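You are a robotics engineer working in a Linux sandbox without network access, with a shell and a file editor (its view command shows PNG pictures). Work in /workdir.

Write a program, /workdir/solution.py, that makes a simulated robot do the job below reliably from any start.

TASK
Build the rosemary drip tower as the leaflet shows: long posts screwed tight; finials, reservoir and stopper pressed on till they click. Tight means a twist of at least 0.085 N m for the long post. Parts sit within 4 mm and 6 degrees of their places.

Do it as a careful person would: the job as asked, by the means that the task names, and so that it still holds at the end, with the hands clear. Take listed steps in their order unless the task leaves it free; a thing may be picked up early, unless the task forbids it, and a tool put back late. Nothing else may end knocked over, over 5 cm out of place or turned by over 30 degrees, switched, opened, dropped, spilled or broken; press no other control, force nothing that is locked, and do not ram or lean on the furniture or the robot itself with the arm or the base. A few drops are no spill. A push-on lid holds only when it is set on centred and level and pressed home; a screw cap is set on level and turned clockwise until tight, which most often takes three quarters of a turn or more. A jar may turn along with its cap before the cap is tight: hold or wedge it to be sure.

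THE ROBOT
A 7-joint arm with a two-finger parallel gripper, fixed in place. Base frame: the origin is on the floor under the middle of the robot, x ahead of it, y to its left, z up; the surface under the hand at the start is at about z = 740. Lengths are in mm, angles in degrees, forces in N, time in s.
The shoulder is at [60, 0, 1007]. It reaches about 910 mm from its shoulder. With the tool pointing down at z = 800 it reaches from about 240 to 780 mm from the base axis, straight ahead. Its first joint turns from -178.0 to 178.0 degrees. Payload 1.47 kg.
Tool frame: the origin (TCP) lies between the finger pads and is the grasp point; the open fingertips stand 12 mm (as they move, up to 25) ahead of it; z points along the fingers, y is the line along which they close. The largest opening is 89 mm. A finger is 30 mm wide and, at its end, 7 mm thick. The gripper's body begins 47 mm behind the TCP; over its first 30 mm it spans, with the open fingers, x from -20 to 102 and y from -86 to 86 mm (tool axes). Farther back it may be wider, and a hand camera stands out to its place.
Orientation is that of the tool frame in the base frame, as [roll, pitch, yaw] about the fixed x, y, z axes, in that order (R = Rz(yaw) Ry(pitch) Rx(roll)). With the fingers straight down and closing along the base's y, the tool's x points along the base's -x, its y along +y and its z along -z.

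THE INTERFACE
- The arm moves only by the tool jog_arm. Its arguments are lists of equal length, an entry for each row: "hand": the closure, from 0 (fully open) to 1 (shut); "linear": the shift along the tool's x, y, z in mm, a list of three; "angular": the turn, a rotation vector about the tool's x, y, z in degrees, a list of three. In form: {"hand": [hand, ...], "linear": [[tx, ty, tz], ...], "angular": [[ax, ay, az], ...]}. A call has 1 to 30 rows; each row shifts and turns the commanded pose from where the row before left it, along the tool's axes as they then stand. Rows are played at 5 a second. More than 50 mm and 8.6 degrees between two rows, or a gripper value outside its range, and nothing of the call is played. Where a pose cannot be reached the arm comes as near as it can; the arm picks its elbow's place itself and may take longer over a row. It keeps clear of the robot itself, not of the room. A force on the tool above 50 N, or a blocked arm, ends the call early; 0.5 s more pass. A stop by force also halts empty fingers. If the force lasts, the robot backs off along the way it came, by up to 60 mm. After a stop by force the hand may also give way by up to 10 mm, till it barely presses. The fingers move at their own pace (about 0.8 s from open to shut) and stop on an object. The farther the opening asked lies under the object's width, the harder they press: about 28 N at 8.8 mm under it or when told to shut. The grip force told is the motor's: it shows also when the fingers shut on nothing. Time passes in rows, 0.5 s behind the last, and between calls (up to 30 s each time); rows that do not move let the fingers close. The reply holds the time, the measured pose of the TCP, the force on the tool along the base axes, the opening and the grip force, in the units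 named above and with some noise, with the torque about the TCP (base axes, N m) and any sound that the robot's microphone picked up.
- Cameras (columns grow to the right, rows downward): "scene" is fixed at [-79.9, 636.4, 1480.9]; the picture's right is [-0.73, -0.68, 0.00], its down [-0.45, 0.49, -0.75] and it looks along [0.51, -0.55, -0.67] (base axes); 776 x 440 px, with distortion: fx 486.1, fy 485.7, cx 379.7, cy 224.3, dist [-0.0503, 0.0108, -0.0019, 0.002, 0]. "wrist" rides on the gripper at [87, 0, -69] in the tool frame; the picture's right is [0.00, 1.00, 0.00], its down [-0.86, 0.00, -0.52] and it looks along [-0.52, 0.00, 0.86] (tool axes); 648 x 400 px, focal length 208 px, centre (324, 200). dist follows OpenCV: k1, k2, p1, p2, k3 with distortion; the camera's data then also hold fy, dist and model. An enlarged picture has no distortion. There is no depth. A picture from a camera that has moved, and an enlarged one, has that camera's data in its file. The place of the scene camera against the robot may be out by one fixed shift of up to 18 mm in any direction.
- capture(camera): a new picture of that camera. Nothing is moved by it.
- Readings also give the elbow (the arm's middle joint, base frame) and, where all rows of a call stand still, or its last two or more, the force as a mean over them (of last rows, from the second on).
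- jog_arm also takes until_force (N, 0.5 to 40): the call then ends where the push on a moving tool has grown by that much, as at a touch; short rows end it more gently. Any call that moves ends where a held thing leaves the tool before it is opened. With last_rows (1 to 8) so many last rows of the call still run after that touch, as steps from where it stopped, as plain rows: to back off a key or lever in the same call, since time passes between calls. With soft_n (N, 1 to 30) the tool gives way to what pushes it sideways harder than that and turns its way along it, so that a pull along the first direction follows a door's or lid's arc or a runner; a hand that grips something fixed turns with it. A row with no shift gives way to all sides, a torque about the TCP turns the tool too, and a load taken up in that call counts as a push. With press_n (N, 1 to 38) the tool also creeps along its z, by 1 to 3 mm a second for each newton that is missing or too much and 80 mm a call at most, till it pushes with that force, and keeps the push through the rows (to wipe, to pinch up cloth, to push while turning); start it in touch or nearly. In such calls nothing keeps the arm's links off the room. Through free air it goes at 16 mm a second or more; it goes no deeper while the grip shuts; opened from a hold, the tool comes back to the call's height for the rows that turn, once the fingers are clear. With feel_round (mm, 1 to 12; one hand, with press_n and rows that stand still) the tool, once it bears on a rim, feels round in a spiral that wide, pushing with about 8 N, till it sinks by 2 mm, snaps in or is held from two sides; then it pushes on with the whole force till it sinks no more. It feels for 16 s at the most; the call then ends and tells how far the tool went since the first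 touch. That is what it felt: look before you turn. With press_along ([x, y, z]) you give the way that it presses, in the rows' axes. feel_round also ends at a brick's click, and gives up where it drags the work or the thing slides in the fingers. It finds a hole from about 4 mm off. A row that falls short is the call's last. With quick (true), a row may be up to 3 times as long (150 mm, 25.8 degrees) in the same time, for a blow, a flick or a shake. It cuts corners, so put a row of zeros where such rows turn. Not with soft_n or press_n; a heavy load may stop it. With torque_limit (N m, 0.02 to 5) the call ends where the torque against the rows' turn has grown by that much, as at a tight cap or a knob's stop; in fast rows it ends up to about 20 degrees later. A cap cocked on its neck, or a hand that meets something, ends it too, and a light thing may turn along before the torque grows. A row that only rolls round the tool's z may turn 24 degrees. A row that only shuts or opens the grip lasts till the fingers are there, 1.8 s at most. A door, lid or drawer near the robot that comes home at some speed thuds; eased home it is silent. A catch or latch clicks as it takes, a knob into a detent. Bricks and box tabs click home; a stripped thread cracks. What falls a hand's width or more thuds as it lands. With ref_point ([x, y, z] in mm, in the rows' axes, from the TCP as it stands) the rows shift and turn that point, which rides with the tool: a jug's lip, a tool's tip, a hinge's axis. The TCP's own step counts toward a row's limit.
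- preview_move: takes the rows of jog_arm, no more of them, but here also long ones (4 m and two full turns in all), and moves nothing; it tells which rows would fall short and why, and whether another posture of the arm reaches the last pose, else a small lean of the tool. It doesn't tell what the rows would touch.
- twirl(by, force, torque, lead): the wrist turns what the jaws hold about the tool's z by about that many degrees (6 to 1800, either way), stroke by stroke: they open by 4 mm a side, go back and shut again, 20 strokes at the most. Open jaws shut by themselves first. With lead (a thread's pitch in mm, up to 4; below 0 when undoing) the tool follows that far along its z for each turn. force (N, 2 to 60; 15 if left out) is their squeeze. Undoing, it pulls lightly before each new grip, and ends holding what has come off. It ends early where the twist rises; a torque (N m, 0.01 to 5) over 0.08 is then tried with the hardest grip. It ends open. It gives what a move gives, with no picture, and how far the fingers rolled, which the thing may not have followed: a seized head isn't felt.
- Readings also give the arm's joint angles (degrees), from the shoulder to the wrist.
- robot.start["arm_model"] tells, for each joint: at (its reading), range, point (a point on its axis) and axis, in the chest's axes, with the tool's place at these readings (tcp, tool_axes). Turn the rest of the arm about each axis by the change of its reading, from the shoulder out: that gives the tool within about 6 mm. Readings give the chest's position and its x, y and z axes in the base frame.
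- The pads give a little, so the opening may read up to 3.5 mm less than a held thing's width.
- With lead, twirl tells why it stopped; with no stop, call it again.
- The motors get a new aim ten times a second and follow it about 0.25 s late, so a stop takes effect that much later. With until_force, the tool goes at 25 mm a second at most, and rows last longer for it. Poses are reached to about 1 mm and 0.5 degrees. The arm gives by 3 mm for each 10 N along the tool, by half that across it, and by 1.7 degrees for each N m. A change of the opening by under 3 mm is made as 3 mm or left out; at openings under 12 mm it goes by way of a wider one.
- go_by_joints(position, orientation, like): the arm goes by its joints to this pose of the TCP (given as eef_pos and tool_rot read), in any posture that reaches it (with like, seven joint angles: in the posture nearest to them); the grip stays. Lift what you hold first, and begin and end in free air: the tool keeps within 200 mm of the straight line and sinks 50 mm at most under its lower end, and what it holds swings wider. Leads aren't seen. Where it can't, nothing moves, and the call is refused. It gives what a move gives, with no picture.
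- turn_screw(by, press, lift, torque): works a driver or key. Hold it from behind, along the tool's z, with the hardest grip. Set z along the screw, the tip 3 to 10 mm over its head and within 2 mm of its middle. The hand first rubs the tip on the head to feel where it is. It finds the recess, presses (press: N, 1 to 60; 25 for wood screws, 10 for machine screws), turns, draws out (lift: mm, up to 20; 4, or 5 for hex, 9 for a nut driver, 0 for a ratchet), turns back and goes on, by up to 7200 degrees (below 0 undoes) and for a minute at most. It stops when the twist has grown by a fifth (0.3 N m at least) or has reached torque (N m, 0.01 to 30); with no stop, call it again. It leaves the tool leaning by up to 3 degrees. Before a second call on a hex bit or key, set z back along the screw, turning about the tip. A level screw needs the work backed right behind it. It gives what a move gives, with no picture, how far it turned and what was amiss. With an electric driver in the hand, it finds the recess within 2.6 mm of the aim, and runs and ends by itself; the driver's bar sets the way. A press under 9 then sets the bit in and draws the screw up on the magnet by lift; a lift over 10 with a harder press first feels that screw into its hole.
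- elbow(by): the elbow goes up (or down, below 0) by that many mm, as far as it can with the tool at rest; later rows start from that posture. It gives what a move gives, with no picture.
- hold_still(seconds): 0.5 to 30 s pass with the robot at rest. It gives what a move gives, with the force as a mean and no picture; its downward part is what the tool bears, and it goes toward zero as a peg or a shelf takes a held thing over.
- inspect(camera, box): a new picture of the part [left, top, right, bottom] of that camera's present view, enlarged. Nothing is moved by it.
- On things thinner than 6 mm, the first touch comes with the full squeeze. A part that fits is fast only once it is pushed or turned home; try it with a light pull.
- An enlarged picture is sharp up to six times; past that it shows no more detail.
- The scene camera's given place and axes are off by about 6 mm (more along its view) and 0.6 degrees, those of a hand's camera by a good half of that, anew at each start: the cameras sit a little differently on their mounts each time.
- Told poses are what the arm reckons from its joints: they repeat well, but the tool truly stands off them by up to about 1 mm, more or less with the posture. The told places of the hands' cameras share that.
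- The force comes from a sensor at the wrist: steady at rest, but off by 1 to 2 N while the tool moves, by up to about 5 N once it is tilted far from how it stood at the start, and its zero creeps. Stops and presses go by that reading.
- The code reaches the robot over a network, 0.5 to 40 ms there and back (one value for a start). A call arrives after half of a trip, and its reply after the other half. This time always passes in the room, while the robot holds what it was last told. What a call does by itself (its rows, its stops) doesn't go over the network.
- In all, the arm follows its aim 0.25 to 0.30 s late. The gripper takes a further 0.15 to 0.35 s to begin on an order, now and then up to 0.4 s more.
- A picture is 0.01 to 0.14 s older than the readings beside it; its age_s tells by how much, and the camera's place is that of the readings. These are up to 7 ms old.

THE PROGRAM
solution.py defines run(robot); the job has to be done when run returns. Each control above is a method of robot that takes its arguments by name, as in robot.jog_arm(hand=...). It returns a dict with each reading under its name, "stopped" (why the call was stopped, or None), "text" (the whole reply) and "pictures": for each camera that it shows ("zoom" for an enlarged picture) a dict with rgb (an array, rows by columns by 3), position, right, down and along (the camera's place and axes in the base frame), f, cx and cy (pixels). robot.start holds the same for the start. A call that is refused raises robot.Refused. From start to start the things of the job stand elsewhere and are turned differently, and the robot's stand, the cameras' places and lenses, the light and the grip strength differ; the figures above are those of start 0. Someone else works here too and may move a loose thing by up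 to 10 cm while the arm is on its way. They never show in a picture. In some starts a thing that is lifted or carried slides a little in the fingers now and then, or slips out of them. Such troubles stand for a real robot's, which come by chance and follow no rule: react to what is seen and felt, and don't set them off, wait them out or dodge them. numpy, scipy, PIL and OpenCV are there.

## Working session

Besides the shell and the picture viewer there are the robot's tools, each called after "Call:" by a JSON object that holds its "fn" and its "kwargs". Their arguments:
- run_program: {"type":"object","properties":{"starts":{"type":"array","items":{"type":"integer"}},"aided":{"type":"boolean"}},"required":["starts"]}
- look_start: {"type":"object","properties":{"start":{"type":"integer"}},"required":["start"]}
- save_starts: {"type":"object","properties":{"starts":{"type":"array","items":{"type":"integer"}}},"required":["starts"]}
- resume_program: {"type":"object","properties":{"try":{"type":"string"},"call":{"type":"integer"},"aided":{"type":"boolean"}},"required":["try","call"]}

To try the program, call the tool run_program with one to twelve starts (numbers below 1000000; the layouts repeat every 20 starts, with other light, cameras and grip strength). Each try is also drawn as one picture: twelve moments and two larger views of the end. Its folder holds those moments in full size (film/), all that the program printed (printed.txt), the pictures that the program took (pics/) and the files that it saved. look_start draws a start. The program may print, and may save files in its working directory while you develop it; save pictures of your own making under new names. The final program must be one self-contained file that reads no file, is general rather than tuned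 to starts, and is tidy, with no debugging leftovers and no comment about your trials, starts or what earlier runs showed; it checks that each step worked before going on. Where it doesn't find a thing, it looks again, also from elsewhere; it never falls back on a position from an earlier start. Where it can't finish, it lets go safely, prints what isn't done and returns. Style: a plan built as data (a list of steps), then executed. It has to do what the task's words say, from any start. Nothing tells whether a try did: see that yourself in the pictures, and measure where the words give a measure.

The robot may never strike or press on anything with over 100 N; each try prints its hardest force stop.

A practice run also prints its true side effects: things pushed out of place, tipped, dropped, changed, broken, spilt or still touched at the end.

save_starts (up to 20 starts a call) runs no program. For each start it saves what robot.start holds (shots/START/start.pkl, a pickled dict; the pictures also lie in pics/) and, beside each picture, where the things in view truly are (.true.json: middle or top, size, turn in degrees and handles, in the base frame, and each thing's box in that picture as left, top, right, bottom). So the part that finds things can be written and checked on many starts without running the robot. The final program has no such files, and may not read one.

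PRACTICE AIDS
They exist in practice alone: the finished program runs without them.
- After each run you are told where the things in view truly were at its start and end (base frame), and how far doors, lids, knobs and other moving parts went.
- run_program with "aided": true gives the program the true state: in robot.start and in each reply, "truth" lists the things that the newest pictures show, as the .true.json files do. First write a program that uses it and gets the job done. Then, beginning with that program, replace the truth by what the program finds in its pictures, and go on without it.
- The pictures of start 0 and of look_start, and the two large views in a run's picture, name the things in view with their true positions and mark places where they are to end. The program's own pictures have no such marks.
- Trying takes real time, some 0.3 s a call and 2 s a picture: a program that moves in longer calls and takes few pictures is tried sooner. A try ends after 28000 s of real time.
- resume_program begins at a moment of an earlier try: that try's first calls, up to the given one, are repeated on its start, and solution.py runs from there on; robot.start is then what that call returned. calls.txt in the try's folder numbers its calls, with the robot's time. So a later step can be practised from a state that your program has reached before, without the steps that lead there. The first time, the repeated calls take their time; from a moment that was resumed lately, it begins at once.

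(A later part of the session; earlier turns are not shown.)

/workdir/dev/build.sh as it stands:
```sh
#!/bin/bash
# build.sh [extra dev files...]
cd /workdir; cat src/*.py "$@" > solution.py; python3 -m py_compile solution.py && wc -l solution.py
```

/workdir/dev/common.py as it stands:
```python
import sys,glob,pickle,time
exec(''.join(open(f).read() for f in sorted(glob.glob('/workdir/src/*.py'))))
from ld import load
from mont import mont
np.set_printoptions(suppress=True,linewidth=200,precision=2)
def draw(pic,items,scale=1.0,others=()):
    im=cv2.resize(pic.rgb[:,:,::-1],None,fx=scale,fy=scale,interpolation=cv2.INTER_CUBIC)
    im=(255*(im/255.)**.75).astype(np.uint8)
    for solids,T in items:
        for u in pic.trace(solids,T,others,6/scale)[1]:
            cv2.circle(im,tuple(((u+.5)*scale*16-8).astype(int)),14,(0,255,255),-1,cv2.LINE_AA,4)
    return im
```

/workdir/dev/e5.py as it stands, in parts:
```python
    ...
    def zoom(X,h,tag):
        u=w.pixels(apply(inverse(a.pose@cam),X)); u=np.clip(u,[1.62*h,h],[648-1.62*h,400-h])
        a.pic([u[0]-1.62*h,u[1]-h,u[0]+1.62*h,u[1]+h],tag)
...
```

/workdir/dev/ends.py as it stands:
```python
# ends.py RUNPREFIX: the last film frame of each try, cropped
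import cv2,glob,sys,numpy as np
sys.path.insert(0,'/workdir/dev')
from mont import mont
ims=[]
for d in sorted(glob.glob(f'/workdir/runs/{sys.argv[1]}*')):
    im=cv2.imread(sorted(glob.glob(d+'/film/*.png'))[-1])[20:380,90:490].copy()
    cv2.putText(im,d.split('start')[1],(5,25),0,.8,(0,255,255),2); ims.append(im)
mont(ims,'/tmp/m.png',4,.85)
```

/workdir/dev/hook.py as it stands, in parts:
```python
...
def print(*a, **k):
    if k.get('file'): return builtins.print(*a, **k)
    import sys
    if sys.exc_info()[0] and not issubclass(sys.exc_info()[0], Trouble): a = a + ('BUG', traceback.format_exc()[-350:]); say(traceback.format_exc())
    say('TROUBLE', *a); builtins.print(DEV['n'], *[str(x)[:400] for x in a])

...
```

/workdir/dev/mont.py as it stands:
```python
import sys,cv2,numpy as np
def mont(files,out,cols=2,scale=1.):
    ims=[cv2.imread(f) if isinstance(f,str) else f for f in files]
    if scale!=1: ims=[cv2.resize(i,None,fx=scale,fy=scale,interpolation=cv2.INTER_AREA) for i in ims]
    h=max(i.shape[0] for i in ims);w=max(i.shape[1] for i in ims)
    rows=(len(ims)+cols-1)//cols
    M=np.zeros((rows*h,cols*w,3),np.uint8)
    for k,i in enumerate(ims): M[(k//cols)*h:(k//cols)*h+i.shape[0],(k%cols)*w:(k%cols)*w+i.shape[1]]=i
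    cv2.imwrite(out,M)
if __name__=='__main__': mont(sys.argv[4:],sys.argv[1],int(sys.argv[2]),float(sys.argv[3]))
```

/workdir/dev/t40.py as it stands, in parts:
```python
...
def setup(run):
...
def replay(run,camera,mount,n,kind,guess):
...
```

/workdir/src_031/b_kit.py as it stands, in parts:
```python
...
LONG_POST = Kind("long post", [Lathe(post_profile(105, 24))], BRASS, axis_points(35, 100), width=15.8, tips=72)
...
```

View /tmp/m.png

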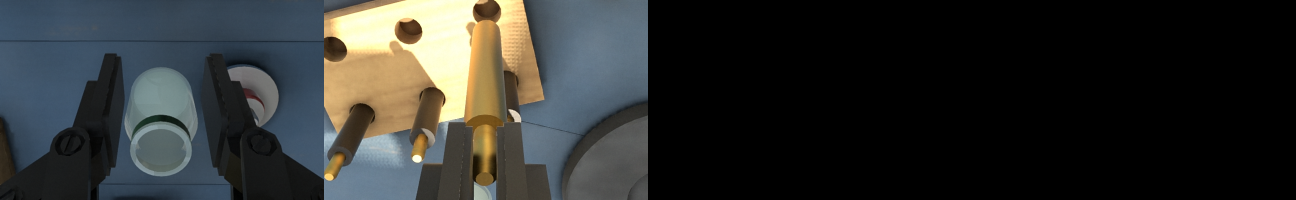

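```bash
cd /workdir/dev; ./build.sh; python3 lint.py | head; awk 'length>120' ../solution.py | wc -l; cp ../solution.py final_035.py; diff final_031.py final_035.py; grep -n "open(\|pickle\|truth\|DEV" ../solution.py | head
```

```text
2050 solution.py
unused local eye in edges
undefined self in top
undefined points in top
unused local spacing in trace
unused local normals in nearest_edges
unused local x in lambda
unused local pose in best_turn
unused local pictures in likeliest
unused local solids in likeliest
unused local shifts in likeliest
0
933a934,937
>     def settle(self):
>         """Waits till the fingers are at rest."""
>         self.note(self.robot.hold_still(seconds=1), self.aim)
> 
1283c1287
<         """Shifts from the origin, best first, to places where a part may rest in easy reach with space round it."""
---
>         """Shifts from the origin, best first, to resting places in easy reach, far from other things and the edges."""
1288c1292,1293
<         space = np.min([other.level_distance(places) for other in self.things if other is not thing], axis=0)
---
>         inset = (TABLE_HALF - np.abs(apply(inverse(self.table), places)[:, :2])).min(1)
>         space = np.min([other.level_distance(places) for other in self.things if other is not thing] + [inset], axis=0)
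1524c1529
<         """Corrects the pose of the held part in the hand, where it may have slid."""
---
>         """Corrects the pose of the held part in the hand, where it may have slid, most likely straight down."""
1537,1539c1542,1545
<             slide = difference(pose, expected)
<             doubt = 0.006 * np.linalg.norm(slide[:3]) + 0.012 * np.linalg.norm(slide[3:])
<             return found - doubt - 0.7 * abs(slide[:3] @ sight) / width, pose
---
>             slide, swing = np.split(difference(pose, expected), 2)
>             level = np.hypot(*slide[:2])
>             doubt = 0.006 * (level + max(slide[2], -slide[2] / 6)) + 0.012 * np.linalg.norm(swing)
>             return found - doubt - min(level, 0.7 * abs(slide @ sight)) / width, pose
1541c1547,1548
<         slides = grid(14, 0.7)[:, [0, 2, 1]] @ tool[:3, :3].T
---
>         slides, far_slides = (grid(reach, 0.7)[:, [0, 2, 1]] @ tool[:3, :3].T for reach in (14, 32))
>         downward = far_slides[(np.hypot(*far_slides[:, :2].T) < 1) & (far_slides[:, 2] < 1)]
1544c1551,1552
<                    *likeliest([picture], kind.solids, [expected], slides[np.abs(slides @ sight) < 1], 1)]
---
>                    *likeliest([picture], kind.solids, [expected], slides[np.abs(slides @ sight) < 1], 1),
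>                    *likeliest([picture], kind.solids, [expected], downward, 1)]
1774c1782
<         mover.play([mover.aim] * 2)
---
>         mover.settle()
```

Call:
{"fn": "run_program", "kwargs": {"starts": [82,83,84,85,86,87,88,89,90,91,92,93], "aided": false}}

```text
start 82: the program ran to its end; ended at 1250 s after 618 calls; force stops 0; side effects: none; picture: runs/035_start82/film.png
truly, at the start (base frame, mm): tower base middle [375.0, 432.0, 757.0], turned 131.0 degrees; short post middle [176.0, 637.0, 791.0], turned -35.0 degrees; short post middle [221.0, 606.0, 791.0], turned -35.0 degrees; short post middle [267.0, 575.0, 791.0], turned -35.0 degrees; ring shelf middle [511.0, 303.0, 745.0], turned -42.0 degrees; ring shelf middle [724.0, 248.0, 745.0], turned -142.0 degrees; drip dish middle [-51.0, 642.0, 747.0], turned 106.0 degrees; small carafe middle [230.0, 255.0, 773.0], turned -47.0 degrees; infusion cup middle [47.0, 573.0, 770.0], turned -170.0 degrees; steel filter middle [141.0, 497.0, 766.0], turned -100.0 degrees; rosemary pod middle [244.0, 348.0, 769.0], turned -163.0 degrees; spreader lid middle [294.0, 300.0, 748.0], turned 60.0 degrees; drip valve middle [460.0, 95.0, 761.0], turned -146.0 degrees; long post middle [207.0, 682.0, 810.0], turned -35.0 degrees; finial middle [133.0, 391.0, 751.0], turned 171.0 degrees; long post middle [252.0, 651.0, 810.0], turned -35.0 degrees
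truly, at the end (base frame, mm): tower base middle [376.0, 432.0, 757.0], turned 131.0 degrees; short post middle [336.0, 396.0, 923.0], turned -69.0 degrees; short post middle [366.0, 485.0, 923.0], turned -54.0 degrees; ring shelf middle [377.0, 432.0, 873.0], turned 11.0 degrees; ring shelf middle [377.0, 432.0, 953.0], turned -109.0 degrees; drip dish middle [376.0, 433.0, 766.0], turned -178.0 degrees; small carafe middle [377.0, 433.0, 796.0], turned 159.0 degrees; infusion cup middle [377.0, 432.0, 874.0], turned 127.0 degrees; steel filter middle [378.0, 432.0, 888.0], turned -149.0 degrees; drip valve middle [378.0, 432.0, 968.0], turned -135.0 degrees; finial middle [366.0, 485.0, 969.0], turned 152.0 degrees; long post middle [336.0, 396.0, 828.0], turned -69.0 degrees; finial middle [336.0, 396.0, 969.0], turned 89.0 degrees; long post middle [366.0, 485.0, 828.0], turned -62.0 degrees; finial middle [428.0, 415.0, 969.0], turned -61.0 degrees; amber reservoir middle [378.0, 432.0, 1016.0], turned 12.0 degrees
long post 3: the long post slipped from the fingers
long post 3: the long post slipped from the fingers
drip dish: the drip dish slipped from the fingers
The tower is built.

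start 83: the program ran to its end; ended at 1109 s after 548 calls; force stops 0; side effects: none; picture: runs/035_start83/film.png
truly, at the start (base frame, mm): tower base middle [300.0, 301.0, 757.0], turned 146.0 degrees; short post middle [188.0, 580.0, 791.0], turned -46.0 degrees; short post middle [226.0, 540.0, 791.0], turned -46.0 degrees; short post middle [263.0, 501.0, 791.0], turned -46.0 degrees; ring shelf middle [589.0, 274.0, 745.0], turned -53.0 degrees; ring shelf middle [783.0, 232.0, 745.0], turned 47.0 degrees; drip dish middle [24.0, 481.0, 747.0], turned -52.0 degrees; small carafe middle [153.0, 463.0, 773.0], turned 71.0 degrees; infusion cup middle [90.0, 399.0, 770.0], turned -47.0 degrees; steel filter middle [76.0, 635.0, 766.0], turned -88.0 degrees; rosemary pod middle [460.0, 350.0, 769.0], turned 76.0 degrees; spreader lid middle [572.0, 98.0, 748.0], turned -61.0 degrees; drip valve middle [472.0, 183.0, 761.0], turned -88.0 degrees; long post middle [227.0, 618.0, 810.0], turned -46.0 degrees; finial middle [373.0, 488.0, 751.0], turned 86.0 degrees; long post middle [265.0, 578.0, 810.0], turned -46.0 degrees
truly, at the end (base frame, mm): tower base middle [300.0, 300.0, 757.0], turned 146.0 degrees; short post middle [269.0, 255.0, 923.0], turned -65.0 degrees; short post middle [276.0, 349.0, 923.0], turned -36.0 degrees; ring shelf middle [299.0, 300.0, 873.0], turned -95.0 degrees; ring shelf middle [300.0, 300.0, 953.0], turned 26.0 degrees; drip dish middle [299.0, 300.0, 766.0], turned 4.0 degrees; small carafe middle [299.0, 300.0, 796.0], turned 52.0 degrees; infusion cup middle [299.0, 299.0, 874.0], turned -81.0 degrees; steel filter middle [300.0, 300.0, 888.0], turned -121.0 degrees; drip valve middle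 [300.0, 300.0, 968.0], turned -61.0 degrees; finial middle [269.0, 255.0, 969.0], turned 67.0 degrees; long post middle [269.0, 256.0, 828.0], turned -55.0 degrees; finial middle [353.0, 296.0, 969.0], turned 105.0 degrees; long post middle [276.0, 349.0, 828.0], turned -63.0 degrees; finial middle [276.0, 349.0, 969.0], turned -168.0 degrees; amber reservoir middle [300.0, 300.0, 1016.0], turned -124.0 degrees
lower shelf: the ring shelf isn't where it was
The tower is built.

start 84: the program ran to its end; ended at 1328 s after 699 calls; force stops 0; side effects: none; picture: runs/035_start84/film.png
truly, at the start (base frame, mm): tower base middle [516.0, -17.0, 757.0], turned -85.0 degrees; short post middle [452.0, 254.0, 791.0], turned -75.0 degrees; short post middle [466.0, 201.0, 791.0], turned -75.0 degrees; short post middle [479.0, 148.0, 791.0], turned -75.0 degrees; ring shelf middle [546.0, -231.0, 745.0], turned 105.0 degrees; ring shelf middle [599.0, -423.0, 745.0], turned -76.0 degrees; drip dish middle [363.0, 111.0, 747.0], turned 178.0 degrees; small carafe middle [257.0, 112.0, 773.0], turned 120.0 degrees; infusion cup middle [305.0, 212.0, 770.0], turned 149.0 degrees; steel filter middle [478.0, 367.0, 766.0], turned -33.0 degrees; rosemary pod middle [312.0, -301.0, 769.0], turned 127.0 degrees; spreader lid middle [391.0, -502.0, 748.0], turned 88.0 degrees; drip valve middle [413.0, -361.0, 761.0], turned 168.0 degrees; long post middle [504.0, 268.0, 810.0], turned -75.0 degrees; finial middle [546.0, 389.0, 751.0], turned 147.0 degrees; long post middle [518.0, 214.0, 810.0], turned -75.0 degrees
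truly, at the end (base frame, mm): tower base middle [515.0, -20.0, 757.0], turned -85.0 degrees; short post middle [493.0, -69.0, 923.0], turned -71.0 degrees; short post middle [485.0, 24.0, 923.0], turned -148.0 degrees; ring shelf middle [515.0, -20.0, 873.0], turned 155.0 degrees; ring shelf middle [516.0, -21.0, 953.0], turned -85.0 degrees; drip dish middle [516.0, -21.0, 766.0], turned -57.0 degrees; small carafe middle [517.0, -22.0, 796.0], turned 94.0 degrees; infusion cup middle [515.0, -21.0, 874.0], turned 109.0 degrees; steel filter middle [516.0, -22.0, 888.0], turned -72.0 degrees; drip valve middle [517.0, -22.0, 968.0], turned -142.0 degrees; finial middle [569.0, -16.0, 969.0], turned 32.0 degrees; long post middle [492.0, -69.0, 828.0], turned -117.0 degrees; finial middle [485.0, 24.0, 969.0], turned -110.0 degrees; long post middle [484.0, 24.0, 828.0], turned -114.0 degrees; finial middle [493.0, -69.0, 969.0], turned 100.0 degrees; amber reservoir middle [517.0, -22.0, 1016.0], turned -160.0 degrees
long post 3: the long post doesn't go in
The tower is built.

start 85: the program ran to its end; ended at 1231 s after 604 calls; force stops 0; side effects: none; picture: runs/035_start85/film.png
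truly, at the start (base frame, mm): tower base middle [467.0, 145.0, 757.0], turned -124.0 degrees; short post middle [524.0, 415.0, 791.0], turned -85.0 degrees; short post middle [528.0, 360.0, 791.0], turned -85.0 degrees; short post middle [532.0, 305.0, 791.0], turned -85.0 degrees; ring shelf middle [481.0, -148.0, 745.0], turned -96.0 degrees; ring shelf middle [583.0, -356.0, 745.0], turned 142.0 degrees; drip dish middle [499.0, 588.0, 747.0], turned -134.0 degrees; small carafe middle [426.0, 389.0, 773.0], turned -65.0 degrees; infusion cup middle [379.0, 601.0, 770.0], turned 73.0 degrees; steel filter middle [292.0, 267.0, 766.0], turned -32.0 degrees; rosemary pod middle [308.0, 70.0, 769.0], turned -3.0 degrees; spreader lid middle [436.0, -330.0, 748.0], turned -143.0 degrees; drip valve middle [327.0, -229.0, 761.0], turned -106.0 degrees; long post middle [577.0, 419.0, 810.0], turned -85.0 degrees; finial middle [343.0, 378.0, 751.0], turned 57.0 degrees; long post middle [582.0, 364.0, 810.0], turned -85.0 degrees
truly, at the end (base frame, mm): tower base middle [468.0, 144.0, 757.0], turned -124.0 degrees; short post middle [419.0, 120.0, 923.0], turned -121.0 degrees; short post middle [472.0, 198.0, 923.0], turned -75.0 degrees; ring shelf middle [469.0, 144.0, 873.0], turned -4.0 degrees; ring shelf middle [469.0, 144.0, 953.0], turned -124.0 degrees; drip dish middle [469.0, 144.0, 766.0], turned -64.0 degrees; small carafe middle [468.0, 144.0, 796.0], turned -144.0 degrees; infusion cup middle [469.0, 143.0, 874.0], turned 38.0 degrees; steel filter middle [470.0, 143.0, 888.0], turned -7.0 degrees; spreader lid middle [470.0, 143.0, 923.0], turned -147.0 degrees; drip valve middle [469.0, 143.0, 968.0], turned -110.0 degrees; long post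 middle [513.0, 114.0, 828.0], turned -115.0 degrees; finial middle [472.0, 198.0, 969.0], turned 9.0 degrees; long post middle [419.0, 121.0, 828.0], turned -117.0 degrees; finial middle [513.0, 114.0, 969.0], turned 138.0 degrees; long post middle [472.0, 198.0, 828.0], turned -99.0 degrees
steel filter: the steel filter slipped from the fingers
The tower is built.

start 86: the program ran to its end; ended at 1268 s after 627 calls; force stops 0; side effects: none; picture: runs/035_start86/film.png
truly, at the start (base frame, mm): tower base middle [423.0, 427.0, 757.0], turned 41.0 degrees; short post middle [158.0, 667.0, 791.0], turned -28.0 degrees; short post middle [207.0, 641.0, 791.0], turned -28.0 degrees; short post middle [255.0, 615.0, 791.0], turned -28.0 degrees; ring shelf middle [584.0, 306.0, 745.0], turned -62.0 degrees; ring shelf middle [801.0, 180.0, 745.0], turned 58.0 degrees; drip dish middle [275.0, 516.0, 747.0], turned 23.0 degrees; small carafe middle [58.0, 481.0, 773.0], turned 55.0 degrees; infusion cup middle [148.0, 546.0, 770.0], turned 106.0 degrees; steel filter middle [227.0, 364.0, 766.0], turned 158.0 degrees; rosemary pod middle [598.0, 92.0, 769.0], turned -68.0 degrees; spreader lid middle [421.0, 87.0, 748.0], turned 84.0 degrees; drip valve middle [340.0, 295.0, 761.0], turned 2.0 degrees; long post middle [184.0, 715.0, 810.0], turned -28.0 degrees; finial middle [170.0, 447.0, 751.0], turned 74.0 degrees; long post middle [232.0, 688.0, 810.0], turned -28.0 degrees
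truly, at the end (base frame, mm): tower base middle [423.0, 426.0, 757.0], turned 40.0 degrees; short post middle [405.0, 375.0, 923.0], turned -95.0 degrees; short post middle [389.0, 467.0, 923.0], turned -32.0 degrees; ring shelf middle [424.0, 426.0, 873.0], turned -80.0 degrees; ring shelf middle [425.0, 426.0, 953.0], turned 40.0 degrees; drip dish middle [424.0, 425.0, 766.0], turned -26.0 degrees; small carafe middle [425.0, 424.0, 796.0], turned -18.0 degrees; infusion cup middle [425.0, 426.0, 874.0], turned 87.0 degrees; steel filter middle [426.0, 426.0, 888.0], turned 155.0 degrees; drip valve middle [426.0, 426.0, 968.0], turned 42.0 degrees; finial middle [477.0, 435.0, 969.0], turned 55.0 degrees; long post middle [405.0, 375.0, 828.0], turned -68.0 degrees; finial middle [389.0, 467.0, 969.0], turned -38.0 degrees; long post middle [389.0, 467.0, 828.0], turned -75.0 degrees; finial middle [405.0, 375.0, 969.0], turned 151.0 degrees; amber reservoir middle [426.0, 426.0, 1016.0], turned 83.0 degrees
carafe: the carafe isn't where it was
The tower is built.

start 87: the program ran to its end; ended at 1139 s after 556 calls; force stops 0; side effects: none; picture: runs/035_start87/film.png
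truly, at the start (base frame, mm): tower base middle [495.0, 387.0, 757.0], turned -136.0 degrees; short post middle [239.0, 614.0, 791.0], turned -13.0 degrees; short post middle [293.0, 601.0, 791.0], turned -13.0 degrees; short post middle [346.0, 589.0, 791.0], turned -13.0 degrees; ring shelf middle [679.0, 267.0, 745.0], turned -49.0 degrees; ring shelf middle [837.0, 121.0, 745.0], turned -12.0 degrees; drip dish middle [108.0, 615.0, 747.0], turned 34.0 degrees; small carafe middle [243.0, 506.0, 773.0], turned -46.0 degrees; infusion cup middle [274.0, 414.0, 770.0], turned -54.0 degrees; steel filter middle [127.0, 490.0, 766.0], turned -130.0 degrees; rosemary pod middle [584.0, 195.0, 769.0], turned 149.0 degrees; spreader lid middle [517.0, 138.0, 748.0], turned 121.0 degrees; drip valve middle [358.0, 217.0, 761.0], turned 73.0 degrees; long post middle [251.0, 666.0, 810.0], turned -13.0 degrees; finial middle [163.0, 383.0, 751.0], turned -122.0 degrees; long post middle [305.0, 654.0, 810.0], turned -13.0 degrees
truly, at the end (base frame, mm): tower base middle [496.0, 387.0, 757.0], turned -136.0 degrees; short post middle [511.0, 439.0, 923.0], turned 1.0 degrees; short post middle [444.0, 374.0, 923.0], turned -13.0 degrees; ring shelf middle [497.0, 388.0, 873.0], turned -16.0 degrees; ring shelf middle [497.0, 387.0, 953.0], turned -16.0 degrees; drip dish middle [497.0, 388.0, 766.0], turned 137.0 degrees; small carafe middle [498.0, 389.0, 796.0], turned -47.0 degrees; infusion cup middle [497.0, 388.0, 874.0], turned -70.0 degrees; steel filter middle [498.0, 388.0, 888.0], turned -160.0 degrees; spreader lid middle [497.0, 388.0, 922.0], turned 150.0 degrees; drip valve middle [498.0, 387.0, 968.0], turned 87.0 degrees; long post middle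 [511.0, 439.0, 828.0], turned -84.0 degrees; finial middle [444.0, 374.0, 969.0], turned -139.0 degrees; long post middle [444.0, 374.0, 828.0], turned -86.0 degrees; finial middle [534.0, 348.0, 969.0], turned -54.0 degrees; finial middle [511.0, 439.0, 969.0], turned -62.0 degrees
The tower is built.

start 88: the program ran to its end; ended at 2116 s after 920 calls; force stops 0; side effects: none; picture: runs/035_start88/film.png
truly, at the start (base frame, mm): tower base middle [552.0, 376.0, 757.0], turned 134.0 degrees; short post middle [303.0, 610.0, 791.0], turned -42.0 degrees; short post middle [344.0, 573.0, 791.0], turned -42.0 degrees; short post middle [385.0, 536.0, 791.0], turned -42.0 degrees; ring shelf middle [692.0, 237.0, 745.0], turned -35.0 degrees; ring shelf middle [889.0, 166.0, 745.0], turned 95.0 degrees; drip dish middle [412.0, 772.0, 747.0], turned -95.0 degrees; small carafe middle [431.0, 452.0, 773.0], turned -167.0 degrees; infusion cup middle [329.0, 410.0, 770.0], turned -134.0 degrees; steel filter middle [207.0, 445.0, 766.0], turned 165.0 degrees; rosemary pod middle [406.0, 173.0, 769.0], turned -59.0 degrees; spreader lid middle [578.0, 26.0, 748.0], turned -102.0 degrees; drip valve middle [556.0, 120.0, 761.0], turned 145.0 degrees; long post middle [339.0, 650.0, 810.0], turned -42.0 degrees; finial middle [463.0, 267.0, 751.0], turned -66.0 degrees; long post middle [380.0, 613.0, 810.0], turned -42.0 degrees
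truly, at the end (base frame, mm): tower base middle [550.0, 376.0, 757.0], turned 134.0 degrees; short post middle [511.0, 338.0, 923.0], turned -91.0 degrees; short post middle [537.0, 428.0, 923.0], turned -61.0 degrees; ring shelf middle [550.0, 376.0, 873.0], turned 14.0 degrees; ring shelf middle [549.0, 376.0, 953.0], turned 134.0 degrees; drip dish middle [550.0, 376.0, 766.0], turned 129.0 degrees; small carafe middle [550.0, 376.0, 796.0], turned -169.0 degrees; infusion cup middle [549.0, 376.0, 874.0], turned -151.0 degrees; steel filter middle [549.0, 376.0, 888.0], turned 133.0 degrees; drip valve middle [549.0, 376.0, 968.0], turned 175.0 degrees; finial middle [511.0, 338.0, 969.0], turned -39.0 degrees; long post middle [512.0, 338.0, 827.0], turned -87.0 degrees; long post middle [537.0, 428.0, 828.0], turned -86.0 degrees; finial middle [537.0, 428.0, 969.0], turned 62.0 degrees; amber reservoir middle [549.0, 376.0, 1016.0], turned 176.0 degrees; stopper middle [538.0, 339.0, 775.0], turned -64.0 degrees
reservoir: the reservoir slipped from the fingers
reservoir: the reservoir slipped from the fingers
stopper: the stopper slipped from the fingers
stopper: the stopper can't be reached where it lies
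giving up: no stopper can be found
Not done: stopper

start 89: the program ran to its end; ended at 1232 s after 622 calls; force stops 0; side effects: none; picture: runs/035_start89/film.png
truly, at the start (base frame, mm): tower base middle [289.0, 394.0, 757.0], turned -43.0 degrees; short post middle [262.0, 608.0, 791.0], turned -48.0 degrees; short post middle [298.0, 567.0, 791.0], turned -48.0 degrees; short post middle [335.0, 526.0, 791.0], turned -48.0 degrees; ring shelf middle [572.0, 280.0, 745.0], turned -46.0 degrees; ring shelf middle [615.0, 24.0, 745.0], turned 132.0 degrees; drip dish middle [63.0, 679.0, 747.0], turned 131.0 degrees; small carafe middle [-12.0, 642.0, 773.0], turned 154.0 degrees; infusion cup middle [100.0, 501.0, 770.0], turned 145.0 degrees; steel filter middle [429.0, 227.0, 766.0], turned -155.0 degrees; rosemary pod middle [657.0, 348.0, 769.0], turned -72.0 degrees; spreader lid middle [456.0, 353.0, 748.0], turned -87.0 degrees; drip valve middle [430.0, 75.0, 761.0], turned 159.0 degrees; long post middle [302.0, 644.0, 810.0], turned -48.0 degrees; finial middle [243.0, 796.0, 751.0], turned 80.0 degrees; long post middle [339.0, 603.0, 810.0], turned -48.0 degrees
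truly, at the end (base frame, mm): tower base middle [287.0, 394.0, 757.0], turned -42.0 degrees; short post middle [234.0, 406.0, 923.0], turned -107.0 degrees; ring shelf middle [287.0, 395.0, 953.0], turned -42.0 degrees; ring shelf middle [287.0, 395.0, 873.0], turned -162.0 degrees; drip dish middle [287.0, 395.0, 766.0], turned -110.0 degrees; small carafe middle [288.0, 394.0, 796.0], turned 39.0 degrees; infusion cup middle [286.0, 395.0, 874.0], turned 119.0 degrees; steel filter middle [286.0, 395.0, 888.0], turned -121.0 degrees; drip valve middle [286.0, 395.0, 968.0], turned -157.0 degrees; long post middle [304.0, 343.0, 827.0], turned -73.0 degrees; finial middle [303.0, 343.0, 969.0], turned -97.0 degrees; long post middle [234.0, 406.0, 827.0], turned -60.0 degrees; finial middle [234.0, 406.0, 969.0], turned 9.0 degrees; long post middle [323.0, 434.0, 827.0], turned -60.0 degrees; finial middle [323.0, 435.0, 969.0], turned -10.0 degrees; amber reservoir middle [286.0, 395.0, 1016.0], turned -111.0 degrees
carafe: the carafe isn't where it was
short post 3: the short post slipped from the fingers
The tower is built.

start 90: the program ran to its end; ended at 1575 s after 761 calls; force stops 0; side effects: none; picture: runs/035_start90/film.png
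truly, at the start (base frame, mm): tower base middle [488.0, 384.0, 757.0], turned -44.0 degrees; short post middle [250.0, 568.0, 791.0], turned -30.0 degrees; short post middle [298.0, 540.0, 791.0], turned -30.0 degrees; short post middle [346.0, 513.0, 791.0], turned -30.0 degrees; ring shelf middle [672.0, 251.0, 745.0], turned 144.0 degrees; ring shelf middle [830.0, 146.0, 745.0], turned 145.0 degrees; drip dish middle [243.0, 750.0, 747.0], turned 119.0 degrees; small carafe middle [231.0, 363.0, 773.0], turned 24.0 degrees; infusion cup middle [152.0, 493.0, 770.0], turned 59.0 degrees; steel filter middle [126.0, 637.0, 766.0], turned -26.0 degrees; rosemary pod middle [299.0, 275.0, 769.0], turned -161.0 degrees; spreader lid middle [298.0, 411.0, 748.0], turned -99.0 degrees; drip valve middle [617.0, 87.0, 761.0], turned 17.0 degrees; long post middle [277.0, 614.0, 810.0], turned -30.0 degrees; finial middle [190.0, 416.0, 751.0], turned 148.0 degrees; long post middle [325.0, 587.0, 810.0], turned -30.0 degrees
truly, at the end (base frame, mm): tower base middle [489.0, 384.0, 757.0], turned -44.0 degrees; short post middle [504.0, 332.0, 923.0], turned -29.0 degrees; short post middle [437.0, 397.0, 923.0], turned -95.0 degrees; short post middle [527.0, 423.0, 923.0], turned -72.0 degrees; ring shelf middle [490.0, 384.0, 873.0], turned -164.0 degrees; ring shelf middle [490.0, 384.0, 953.0], turned -164.0 degrees; drip dish middle [490.0, 383.0, 766.0], turned 45.0 degrees; small carafe middle [490.0, 385.0, 796.0], turned 106.0 degrees; infusion cup middle [489.0, 384.0, 874.0], turned 30.0 degrees; steel filter middle [490.0, 385.0, 888.0], turned -70.0 degrees; drip valve middle [491.0, 385.0, 968.0], turned 49.0 degrees; long post middle [504.0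, 332.0, 828.0], turned -68.0 degrees; finial middle [527.0, 423.0, 969.0], turned 104.0 degrees; long post middle [437.0, 397.0, 828.0], turned -64.0 degrees; finial middle [504.0, 332.0, 969.0], turned -141.0 degrees; long post middle [527.0, 422.0, 828.0], turned -63.0 degrees
carafe: the carafe slipped from the fingers
finial 3: the finial slipped from the fingers
finial 3: the finial slipped from the fingers
The tower is built.

start 91: the program ran to its end; ended at 1214 s after 594 calls; force stops 0; side effects: none; picture: runs/035_start91/film.png
truly, at the start (base frame, mm): tower base middle [353.0, 393.0, 757.0], turned -46.0 degrees; short post middle [201.0, 670.0, 791.0], turned -44.0 degrees; short post middle [241.0, 631.0, 791.0], turned -44.0 degrees; short post middle [280.0, 593.0, 791.0], turned -44.0 degrees; ring shelf middle [545.0, 320.0, 745.0], turned -53.0 degrees; ring shelf middle [654.0, 202.0, 745.0], turned -45.0 degrees; drip dish middle [111.0, 776.0, 747.0], turned -103.0 degrees; small carafe middle [61.0, 692.0, 773.0], turned -119.0 degrees; infusion cup middle [102.0, 461.0, 770.0], turned 148.0 degrees; steel filter middle [234.0, 293.0, 766.0], turned 149.0 degrees; rosemary pod middle [207.0, 485.0, 769.0], turned 129.0 degrees; spreader lid middle [396.0, 151.0, 748.0], turned 161.0 degrees; drip valve middle [560.0, 90.0, 761.0], turned -25.0 degrees; long post middle [239.0, 709.0, 810.0], turned -44.0 degrees; finial middle [77.0, 597.0, 751.0], turned -29.0 degrees; long post middle [278.0, 670.0, 810.0], turned -44.0 degrees
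truly, at the end (base frame, mm): tower base middle [353.0, 391.0, 757.0], turned -47.0 degrees; short post middle [302.0, 407.0, 923.0], turned -107.0 degrees; ring shelf middle [353.0, 391.0, 873.0], turned -48.0 degrees; ring shelf middle [354.0, 390.0, 953.0], turned -47.0 degrees; drip dish middle [354.0, 391.0, 766.0], turned 75.0 degrees; small carafe middle [355.0, 391.0, 796.0], turned -63.0 degrees; infusion cup middle [353.0, 391.0, 874.0], turned 118.0 degrees; drip valve middle [354.0, 390.0, 968.0], turned 17.0 degrees; finial middle [365.0, 338.0, 969.0], turned -59.0 degrees; long post middle [302.0, 407.0, 827.0], turned -60.0 degrees; finial middle [302.0, 407.0, 969.0], turned 74.0 degrees; finial middle [393.0, 428.0, 969.0], turned -125.0 degrees; amber reservoir middle [354.0, 390.0, 1016.0], turned -18.0 degrees; stopper middle [354.0, 390.0, 1056.0], turned -135.0 degrees
The tower is built.

start 92: the program ran to its end; ended at 1412 s after 672 calls; force stops 0; side effects: none; picture: runs/035_start92/film.png
truly, at the start (base frame, mm): tower base middle [341.0, 510.0, 757.0], turned 144.0 degrees; short post middle [164.0, 692.0, 791.0], turned -38.0 degrees; short post middle [207.0, 658.0, 791.0], turned -38.0 degrees; short post middle [251.0, 625.0, 791.0], turned -38.0 degrees; ring shelf middle [499.0, 318.0, 745.0], turned -125.0 degrees; ring shelf middle [711.0, 150.0, 745.0], turned -156.0 degrees; drip dish middle [-21.0, 683.0, 747.0], turned -18.0 degrees; small carafe middle [137.0, 609.0, 773.0], turned 84.0 degrees; infusion cup middle [20.0, 554.0, 770.0], turned 124.0 degrees; steel filter middle [194.0, 431.0, 766.0], turned -129.0 degrees; rosemary pod middle [441.0, 79.0, 769.0], turned -3.0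 degrees; spreader lid middle [299.0, 285.0, 748.0], turned -3.0 degrees; drip valve middle [585.0, 220.0, 761.0], turned -38.0 degrees; long post middle [197.0, 734.0, 810.0], turned -38.0 degrees; finial middle [122.0, 766.0, 751.0], turned -116.0 degrees; long post middle [240.0, 701.0, 810.0], turned -38.0 degrees
truly, at the end (base frame, mm): tower base middle [341.0, 511.0, 757.0], turned 144.0 degrees; short post middle [310.0, 467.0, 923.0], turned -58.0 degrees; short post middle [318.0, 560.0, 923.0], turned -29.0 degrees; ring shelf middle [341.0, 511.0, 873.0], turned -96.0 degrees; ring shelf middle [341.0, 512.0, 953.0], turned -95.0 degrees; drip dish middle [342.0, 511.0, 766.0], turned -39.0 degrees; small carafe middle [343.0, 512.0, 796.0], turned -12.0 degrees; infusion cup middle [341.0, 511.0, 874.0], turned 88.0 degrees; steel filter middle [341.0, 511.0, 888.0], turned -150.0 degrees; spreader lid middle [341.0, 512.0, 923.0], turned -13.0 degrees; drip valve middle [342.0, 513.0, 968.0], turned 0.0 degrees; finial middle [395.0, 506.0, 969.0], turned -152.0 degrees; long post middle [310.0, 467.0, 828.0], turned -47.0 degrees; finial middle [310.0, 467.0, 969.0], turned -4.0 degrees; long post middle [319.0, 560.0, 828.0], turned -55.0 degrees; finial middle [318.0, 560.0, 969.0], turned 119.0 degrees
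upper shelf: the ring shelf slipped from the fingers
finial 1: the finial isn't where it was
The tower is built.

start 93: the program ran to its end; ended at 1115 s after 557 calls; force stops 0; side effects: none; picture: runs/035_start93/film.png
truly, at the start (base frame, mm): tower base middle [328.0, 357.0, 757.0], turned -42.0 degrees; short post middle [215.0, 587.0, 791.0], turned -41.0 degrees; short post middle [257.0, 551.0, 791.0], turned -41.0 degrees; short post middle [298.0, 515.0, 791.0], turned -41.0 degrees; ring shelf middle [550.0, 193.0, 745.0], turned -50.0 degrees; ring shelf middle [756.0, 114.0, 745.0], turned -127.0 degrees; drip dish middle [101.0, 578.0, 747.0], turned -60.0 degrees; small carafe middle [383.0, 711.0, 773.0], turned 144.0 degrees; infusion cup middle [-11.0, 550.0, 770.0], turned -61.0 degrees; steel filter middle [99.0, 431.0, 766.0], turned -159.0 degrees; rosemary pod middle [363.0, 169.0, 769.0], turned -27.0 degrees; spreader lid middle [456.0, 113.0, 748.0], turned 89.0 degrees; drip valve middle [524.0, 433.0, 761.0], turned -171.0 degrees; long post middle [251.0, 627.0, 810.0], turned -41.0 degrees; finial middle [166.0, 323.0, 751.0], turned 60.0 degrees; long post middle [292.0, 591.0, 810.0], turned -41.0 degrees
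truly, at the end (base frame, mm): tower base middle [328.0, 358.0, 757.0], turned -42.0 degrees; short post middle [345.0, 307.0, 923.0], turned -38.0 degrees; short post middle [275.0, 369.0, 923.0], turned -113.0 degrees; ring shelf middle [328.0, 358.0, 873.0], turned -42.0 degrees; ring shelf middle [329.0, 359.0, 953.0], turned -42.0 degrees; drip dish middle [328.0, 358.0, 766.0], turned 19.0 degrees; small carafe middle [328.0, 359.0, 796.0], turned 71.0 degrees; infusion cup middle [329.0, 359.0, 874.0], turned -43.0 degrees; steel filter middle [330.0, 359.0, 888.0], turned 159.0 degrees; drip valve middle [329.0, 359.0, 968.0], turned -168.0 degrees; long post middle [345.0, 306.0, 828.0], turned -62.0 degrees; finial middle [364.0, 398.0, 969.0], turned 48.0 degrees; long post middle [275.0, 369.0, 828.0], turned -61.0 degrees; finial middle [345.0, 307.0, 969.0], turned -130.0 degrees; finial middle [275.0, 369.0, 969.0], turned -71.0 degrees; amber reservoir middle [329.0, 359.0, 1016.0], turned 33.0 degrees
The tower is built.
```

```bash
cd /workdir; cd runs; python3 ../dev/ends.py 035; cp /tmp/m.png /tmp/e.png; python3 - <<'E'
import sys,glob,os,json,numpy as np
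for r in ('035_start84','035_start88'):
    L=[l.split() for l in open(r+'/calls.txt')]
    pics=sorted(int(os.path.basename(p).split('_')[0]) for p in glob.glob(r+'/pics/*zoom.png'))
    ins=[int(l[0]) for l in L if l[-1]=='inspect']
    for a,b,p,q in zip(ins,ins[1:],pics,pics[1:]):
        if b-a>25: print(r,'calls',a,b,'pics',p,q, 'before',pics[pics.index(p)-3:pics.index(p)],'after',pics[pics.index(q)+1:pics.index(q)+6])
    if '88' in r: print([(c,p) for c,p in zip(ins,pics)][-75:])
E
```

```text
035_start84 calls 113 215 pics 135 243 before [125, 128, 134] after [247, 255, 257, 261, 270]
035_start88 calls 236 272 pics 266 303 before [253, 257, 265] after [306, 313, 314, 324, 328]
[(716, 762), (718, 764), (720, 766), (722, 768), (724, 770), (727, 774), (731, 778), (735, 782), (739, 786), (743, 790), (747, 794), (751, 798), (755, 802), (758, 806), (764, 812), (766, 814), (768, 816), (770, 818), (772, 820), (774, 822), (776, 824), (778, 826), (780, 828), (782, 830), (786, 834), (790, 838), (794, 842), (798, 846), (800, 849), (802, 851), (804, 853), (808, 857), (813, 863), (815, 865), (817, 867), (821, 871), (825, 875), (827, 877), (829, 879), (831, 881), (833, 883), (835, 885), (837, 887), (839, 889), (841, 891), (843, 893), (845, 895), (847, 898), (849, 900), (851, 902), (853, 904), (855, 906), (857, 908), (859, 910), (861, 912), (863, 914), (865, 916), (868, 919), (872, 923), (874, 925), (878, 929), (882, 933), (885, 936), (889, 941), (891, 943), (893, 945), (895, 947), (897, 949), (899, 951), (901, 953), (903, 955), (905, 957), (909, 961), (913, 965), (917, 969)]
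```

View /tmp/e.png

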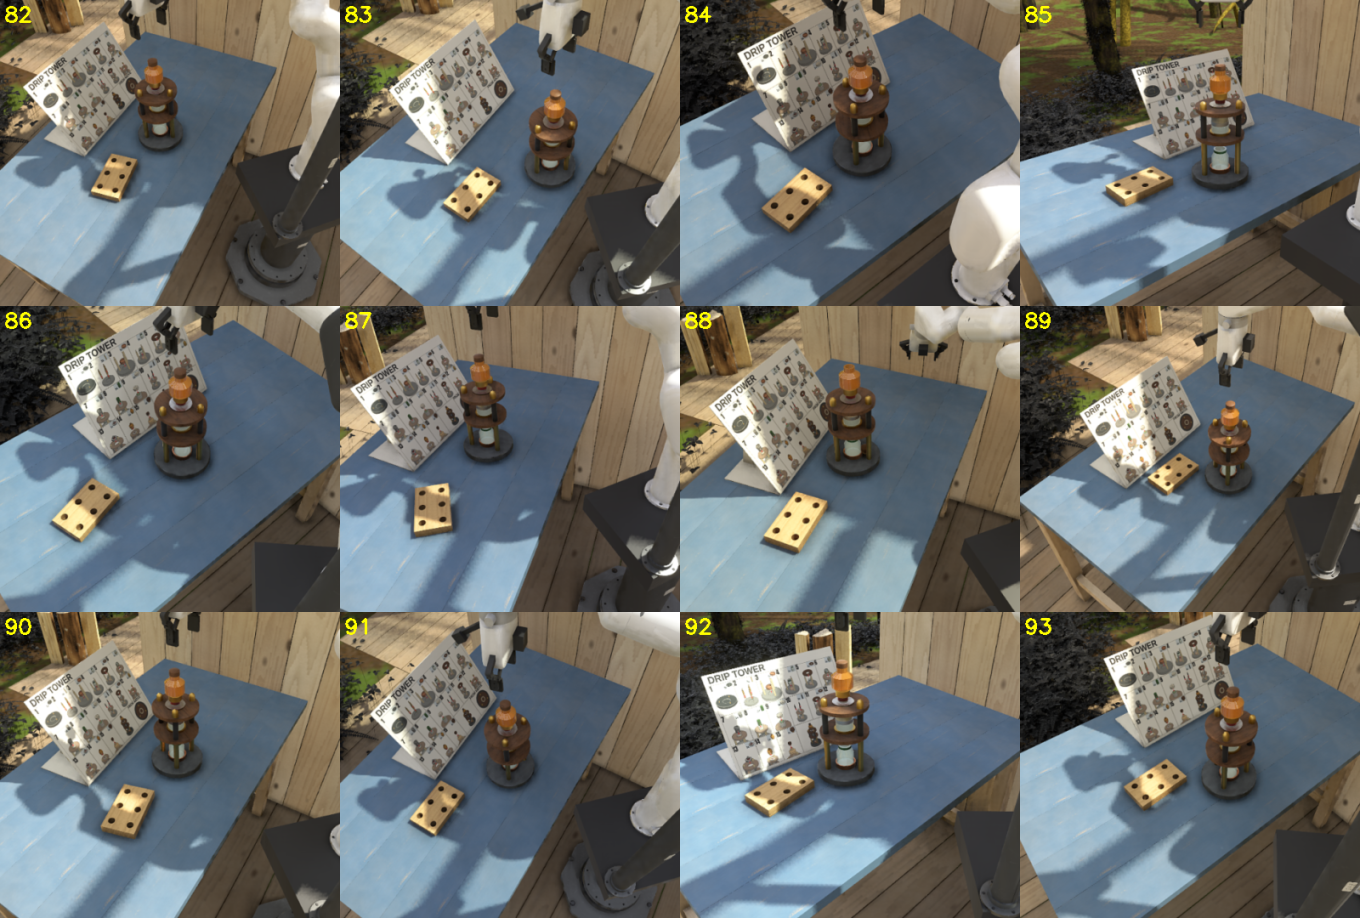

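```bash
cd /workdir/runs; python3 ../dev/mont.py /tmp/m.png 4 0.52 035_start84/pics/{128,134,135,243}_zoom.png 035_start88/pics/{857,863,865,867}_zoom.png; cd ../dev; cat > t47.py <<'E'
from t40 import *
run='035_start84'
camera,mount=setup(run)
ims=[]
for n in (134,243,247):
    ims.append(replay(run,camera,mount,n,LONG_POST,None)[:,150:500])
mont(ims,'/tmp/m2.png',3,.8)
E
python3 t47.py
```

```text
035_start84 mount [ 0.81  2.96 -2.03 -0.35 -0.08  0.09] 0.81248164
134 tool tilt 0.1 slide [ 0.29 -0.63 -0.17  0.34  0.22 -0.  ]
243 tool tilt 0.7 slide [-1.54 -0.32 -1.53  0.1  -1.83  0.  ]
247 tool tilt 0.4 slide [-1.93 -0.34 -0.15  0.15 -1.21  0.  ]
```

View /tmp/m.png

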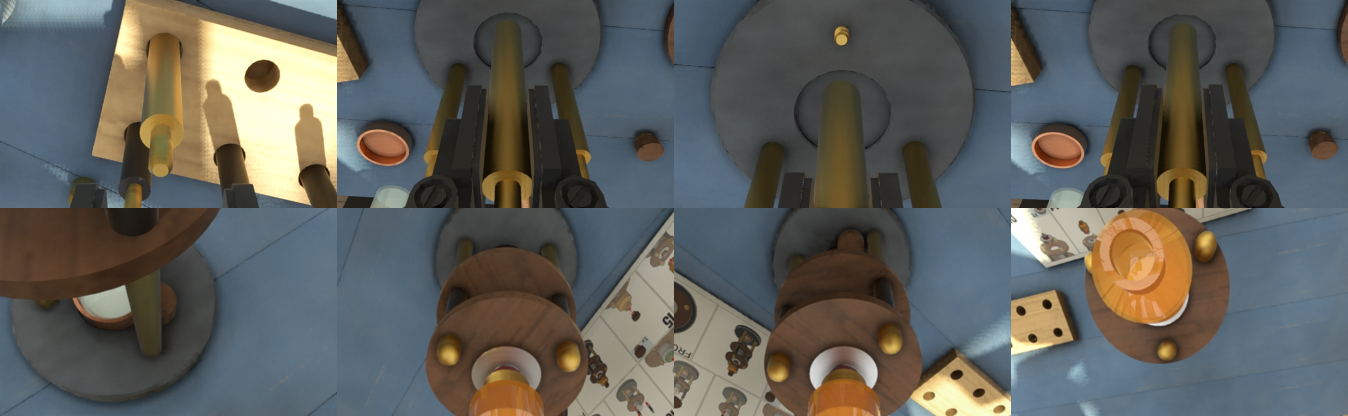

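View /tmp/m2.png

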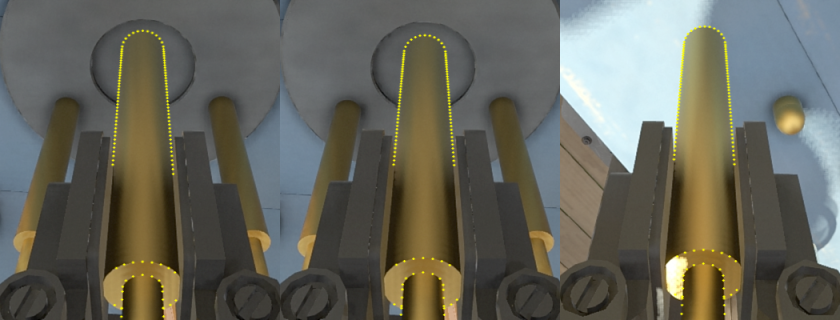

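```bash
cd /workdir; sed -n '110,122p' runs/035_start84/calls.txt | tr '\n' ';'; cat > solution.py <<'E'
def run(robot):
    s = robot.start
    print({k: s.get(k) for k in ("eef_pos", "tool_rot", "force", "grip_width", "stopped")})
    r = robot.capture(camera="wrist")
    print([(t["name"], t["centre"], t["tilt"], t.get("foot_top_z")) for t in r["truth"] if t["name"] in ("long post", "tower base")])
E
```

```text
110 334.8 s jog_arm;111 336.2 s go_by_joints;112 336.5 s inspect;113 337.2 s inspect;114 338.0 s jog_arm;115 341.1 s jog_arm;116 343.5 s jog_arm;117 344.6 s jog_arm;118 345.6 s jog_arm;119 346.5 s jog_arm;120 347.5 s jog_arm;121 348.6 s jog_arm;122 349.8 s jog_arm;
```

Call:
{"fn": "resume_program", "kwargs": {"try": "035_start84", "call": 116, "aided": true}}

```text
start 84: the program ran to its end; ended at 343 s after 1 calls; force stops 0; side effects: dt long0 is still touched; picture: runs/036_start84/film.png
truly, at the start (base frame, mm): tower base middle [516.0, -17.0, 757.0], turned -85.0 degrees; short post middle [452.0, 254.0, 791.0], turned -75.0 degrees; short post middle [466.0, 201.0, 791.0], turned -75.0 degrees; short post middle [479.0, 148.0, 791.0], turned -75.0 degrees; ring shelf middle [546.0, -231.0, 745.0], turned 105.0 degrees; ring shelf middle [599.0, -423.0, 745.0], turned -76.0 degrees; drip dish middle [363.0, 111.0, 747.0], turned 178.0 degrees; small carafe middle [257.0, 112.0, 773.0], turned 120.0 degrees; infusion cup middle [305.0, 212.0, 770.0], turned 149.0 degrees; steel filter middle [478.0, 367.0, 766.0], turned -33.0 degrees; rosemary pod middle [312.0, -301.0, 769.0], turned 127.0 degrees; spreader lid middle [391.0, -502.0, 748.0], turned 88.0 degrees; drip valve middle [413.0, -361.0, 761.0], turned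 168.0 degrees; long post middle [504.0, 268.0, 810.0], turned -75.0 degrees; finial middle [546.0, 389.0, 751.0], turned 147.0 degrees; long post middle [518.0, 214.0, 810.0], turned -75.0 degrees
truly, at the end (base frame, mm): tower base middle [515.0, -19.0, 757.0], turned -84.0 degrees; short post middle [452.0, 254.0, 791.0], turned -75.0 degrees; short post middle [466.0, 201.0, 791.0], turned -75.0 degrees; short post middle [479.0, 148.0, 791.0], turned -75.0 degrees; ring shelf middle [546.0, -231.0, 745.0], turned 105.0 degrees; ring shelf middle [599.0, -423.0, 745.0], turned -76.0 degrees; drip dish middle [363.0, 111.0, 747.0], turned 178.0 degrees; small carafe middle [257.0, 112.0, 773.0], turned 120.0 degrees; infusion cup middle [305.0, 212.0, 770.0], turned 149.0 degrees; steel filter middle [478.0, 367.0, 766.0], turned -33.0 degrees; rosemary pod middle [312.0, -301.0, 769.0], turned 127.0 degrees; spreader lid middle [391.0, -502.0, 748.0], turned 88.0 degrees; drip valve middle [413.0, -361.0, 761.0], turned 168.0 degrees; long post middle [569.0, -17.0, 839.0], turned -101.0 degrees; finial middle [546.0, 389.0, 751.0], turned 147.0 degrees; long post middle [492.0, -68.0, 828.0], turned -117.0 degrees
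{'eef_pos': [569.1, -16.7, 871.0], 'tool_rot': [179.8, -0.3, 4.6], 'force': [-0.1, -0.3, 0.6], 'grip_width': 15.5, 'stopped': "stopped in row 9: the force on the tool changed by as much as was asked; the commanded pose now lies on the row's line, as far along as the tool got"}
[('tower base', [515.0, -19.0, 757.0], 0, [740.0, 775.0]), ('long post', [569.0, -17.0, 839.0], 0, [775.0, 904.0]), ('long post', [492.0, -68.0, 828.0], 0, [763.0, 892.0])]
```

```bash
cd /workdir/dev; ./build.sh; cmp ../solution.py final_035.py && echo restored
```

```text
2050 solution.py
restored
```

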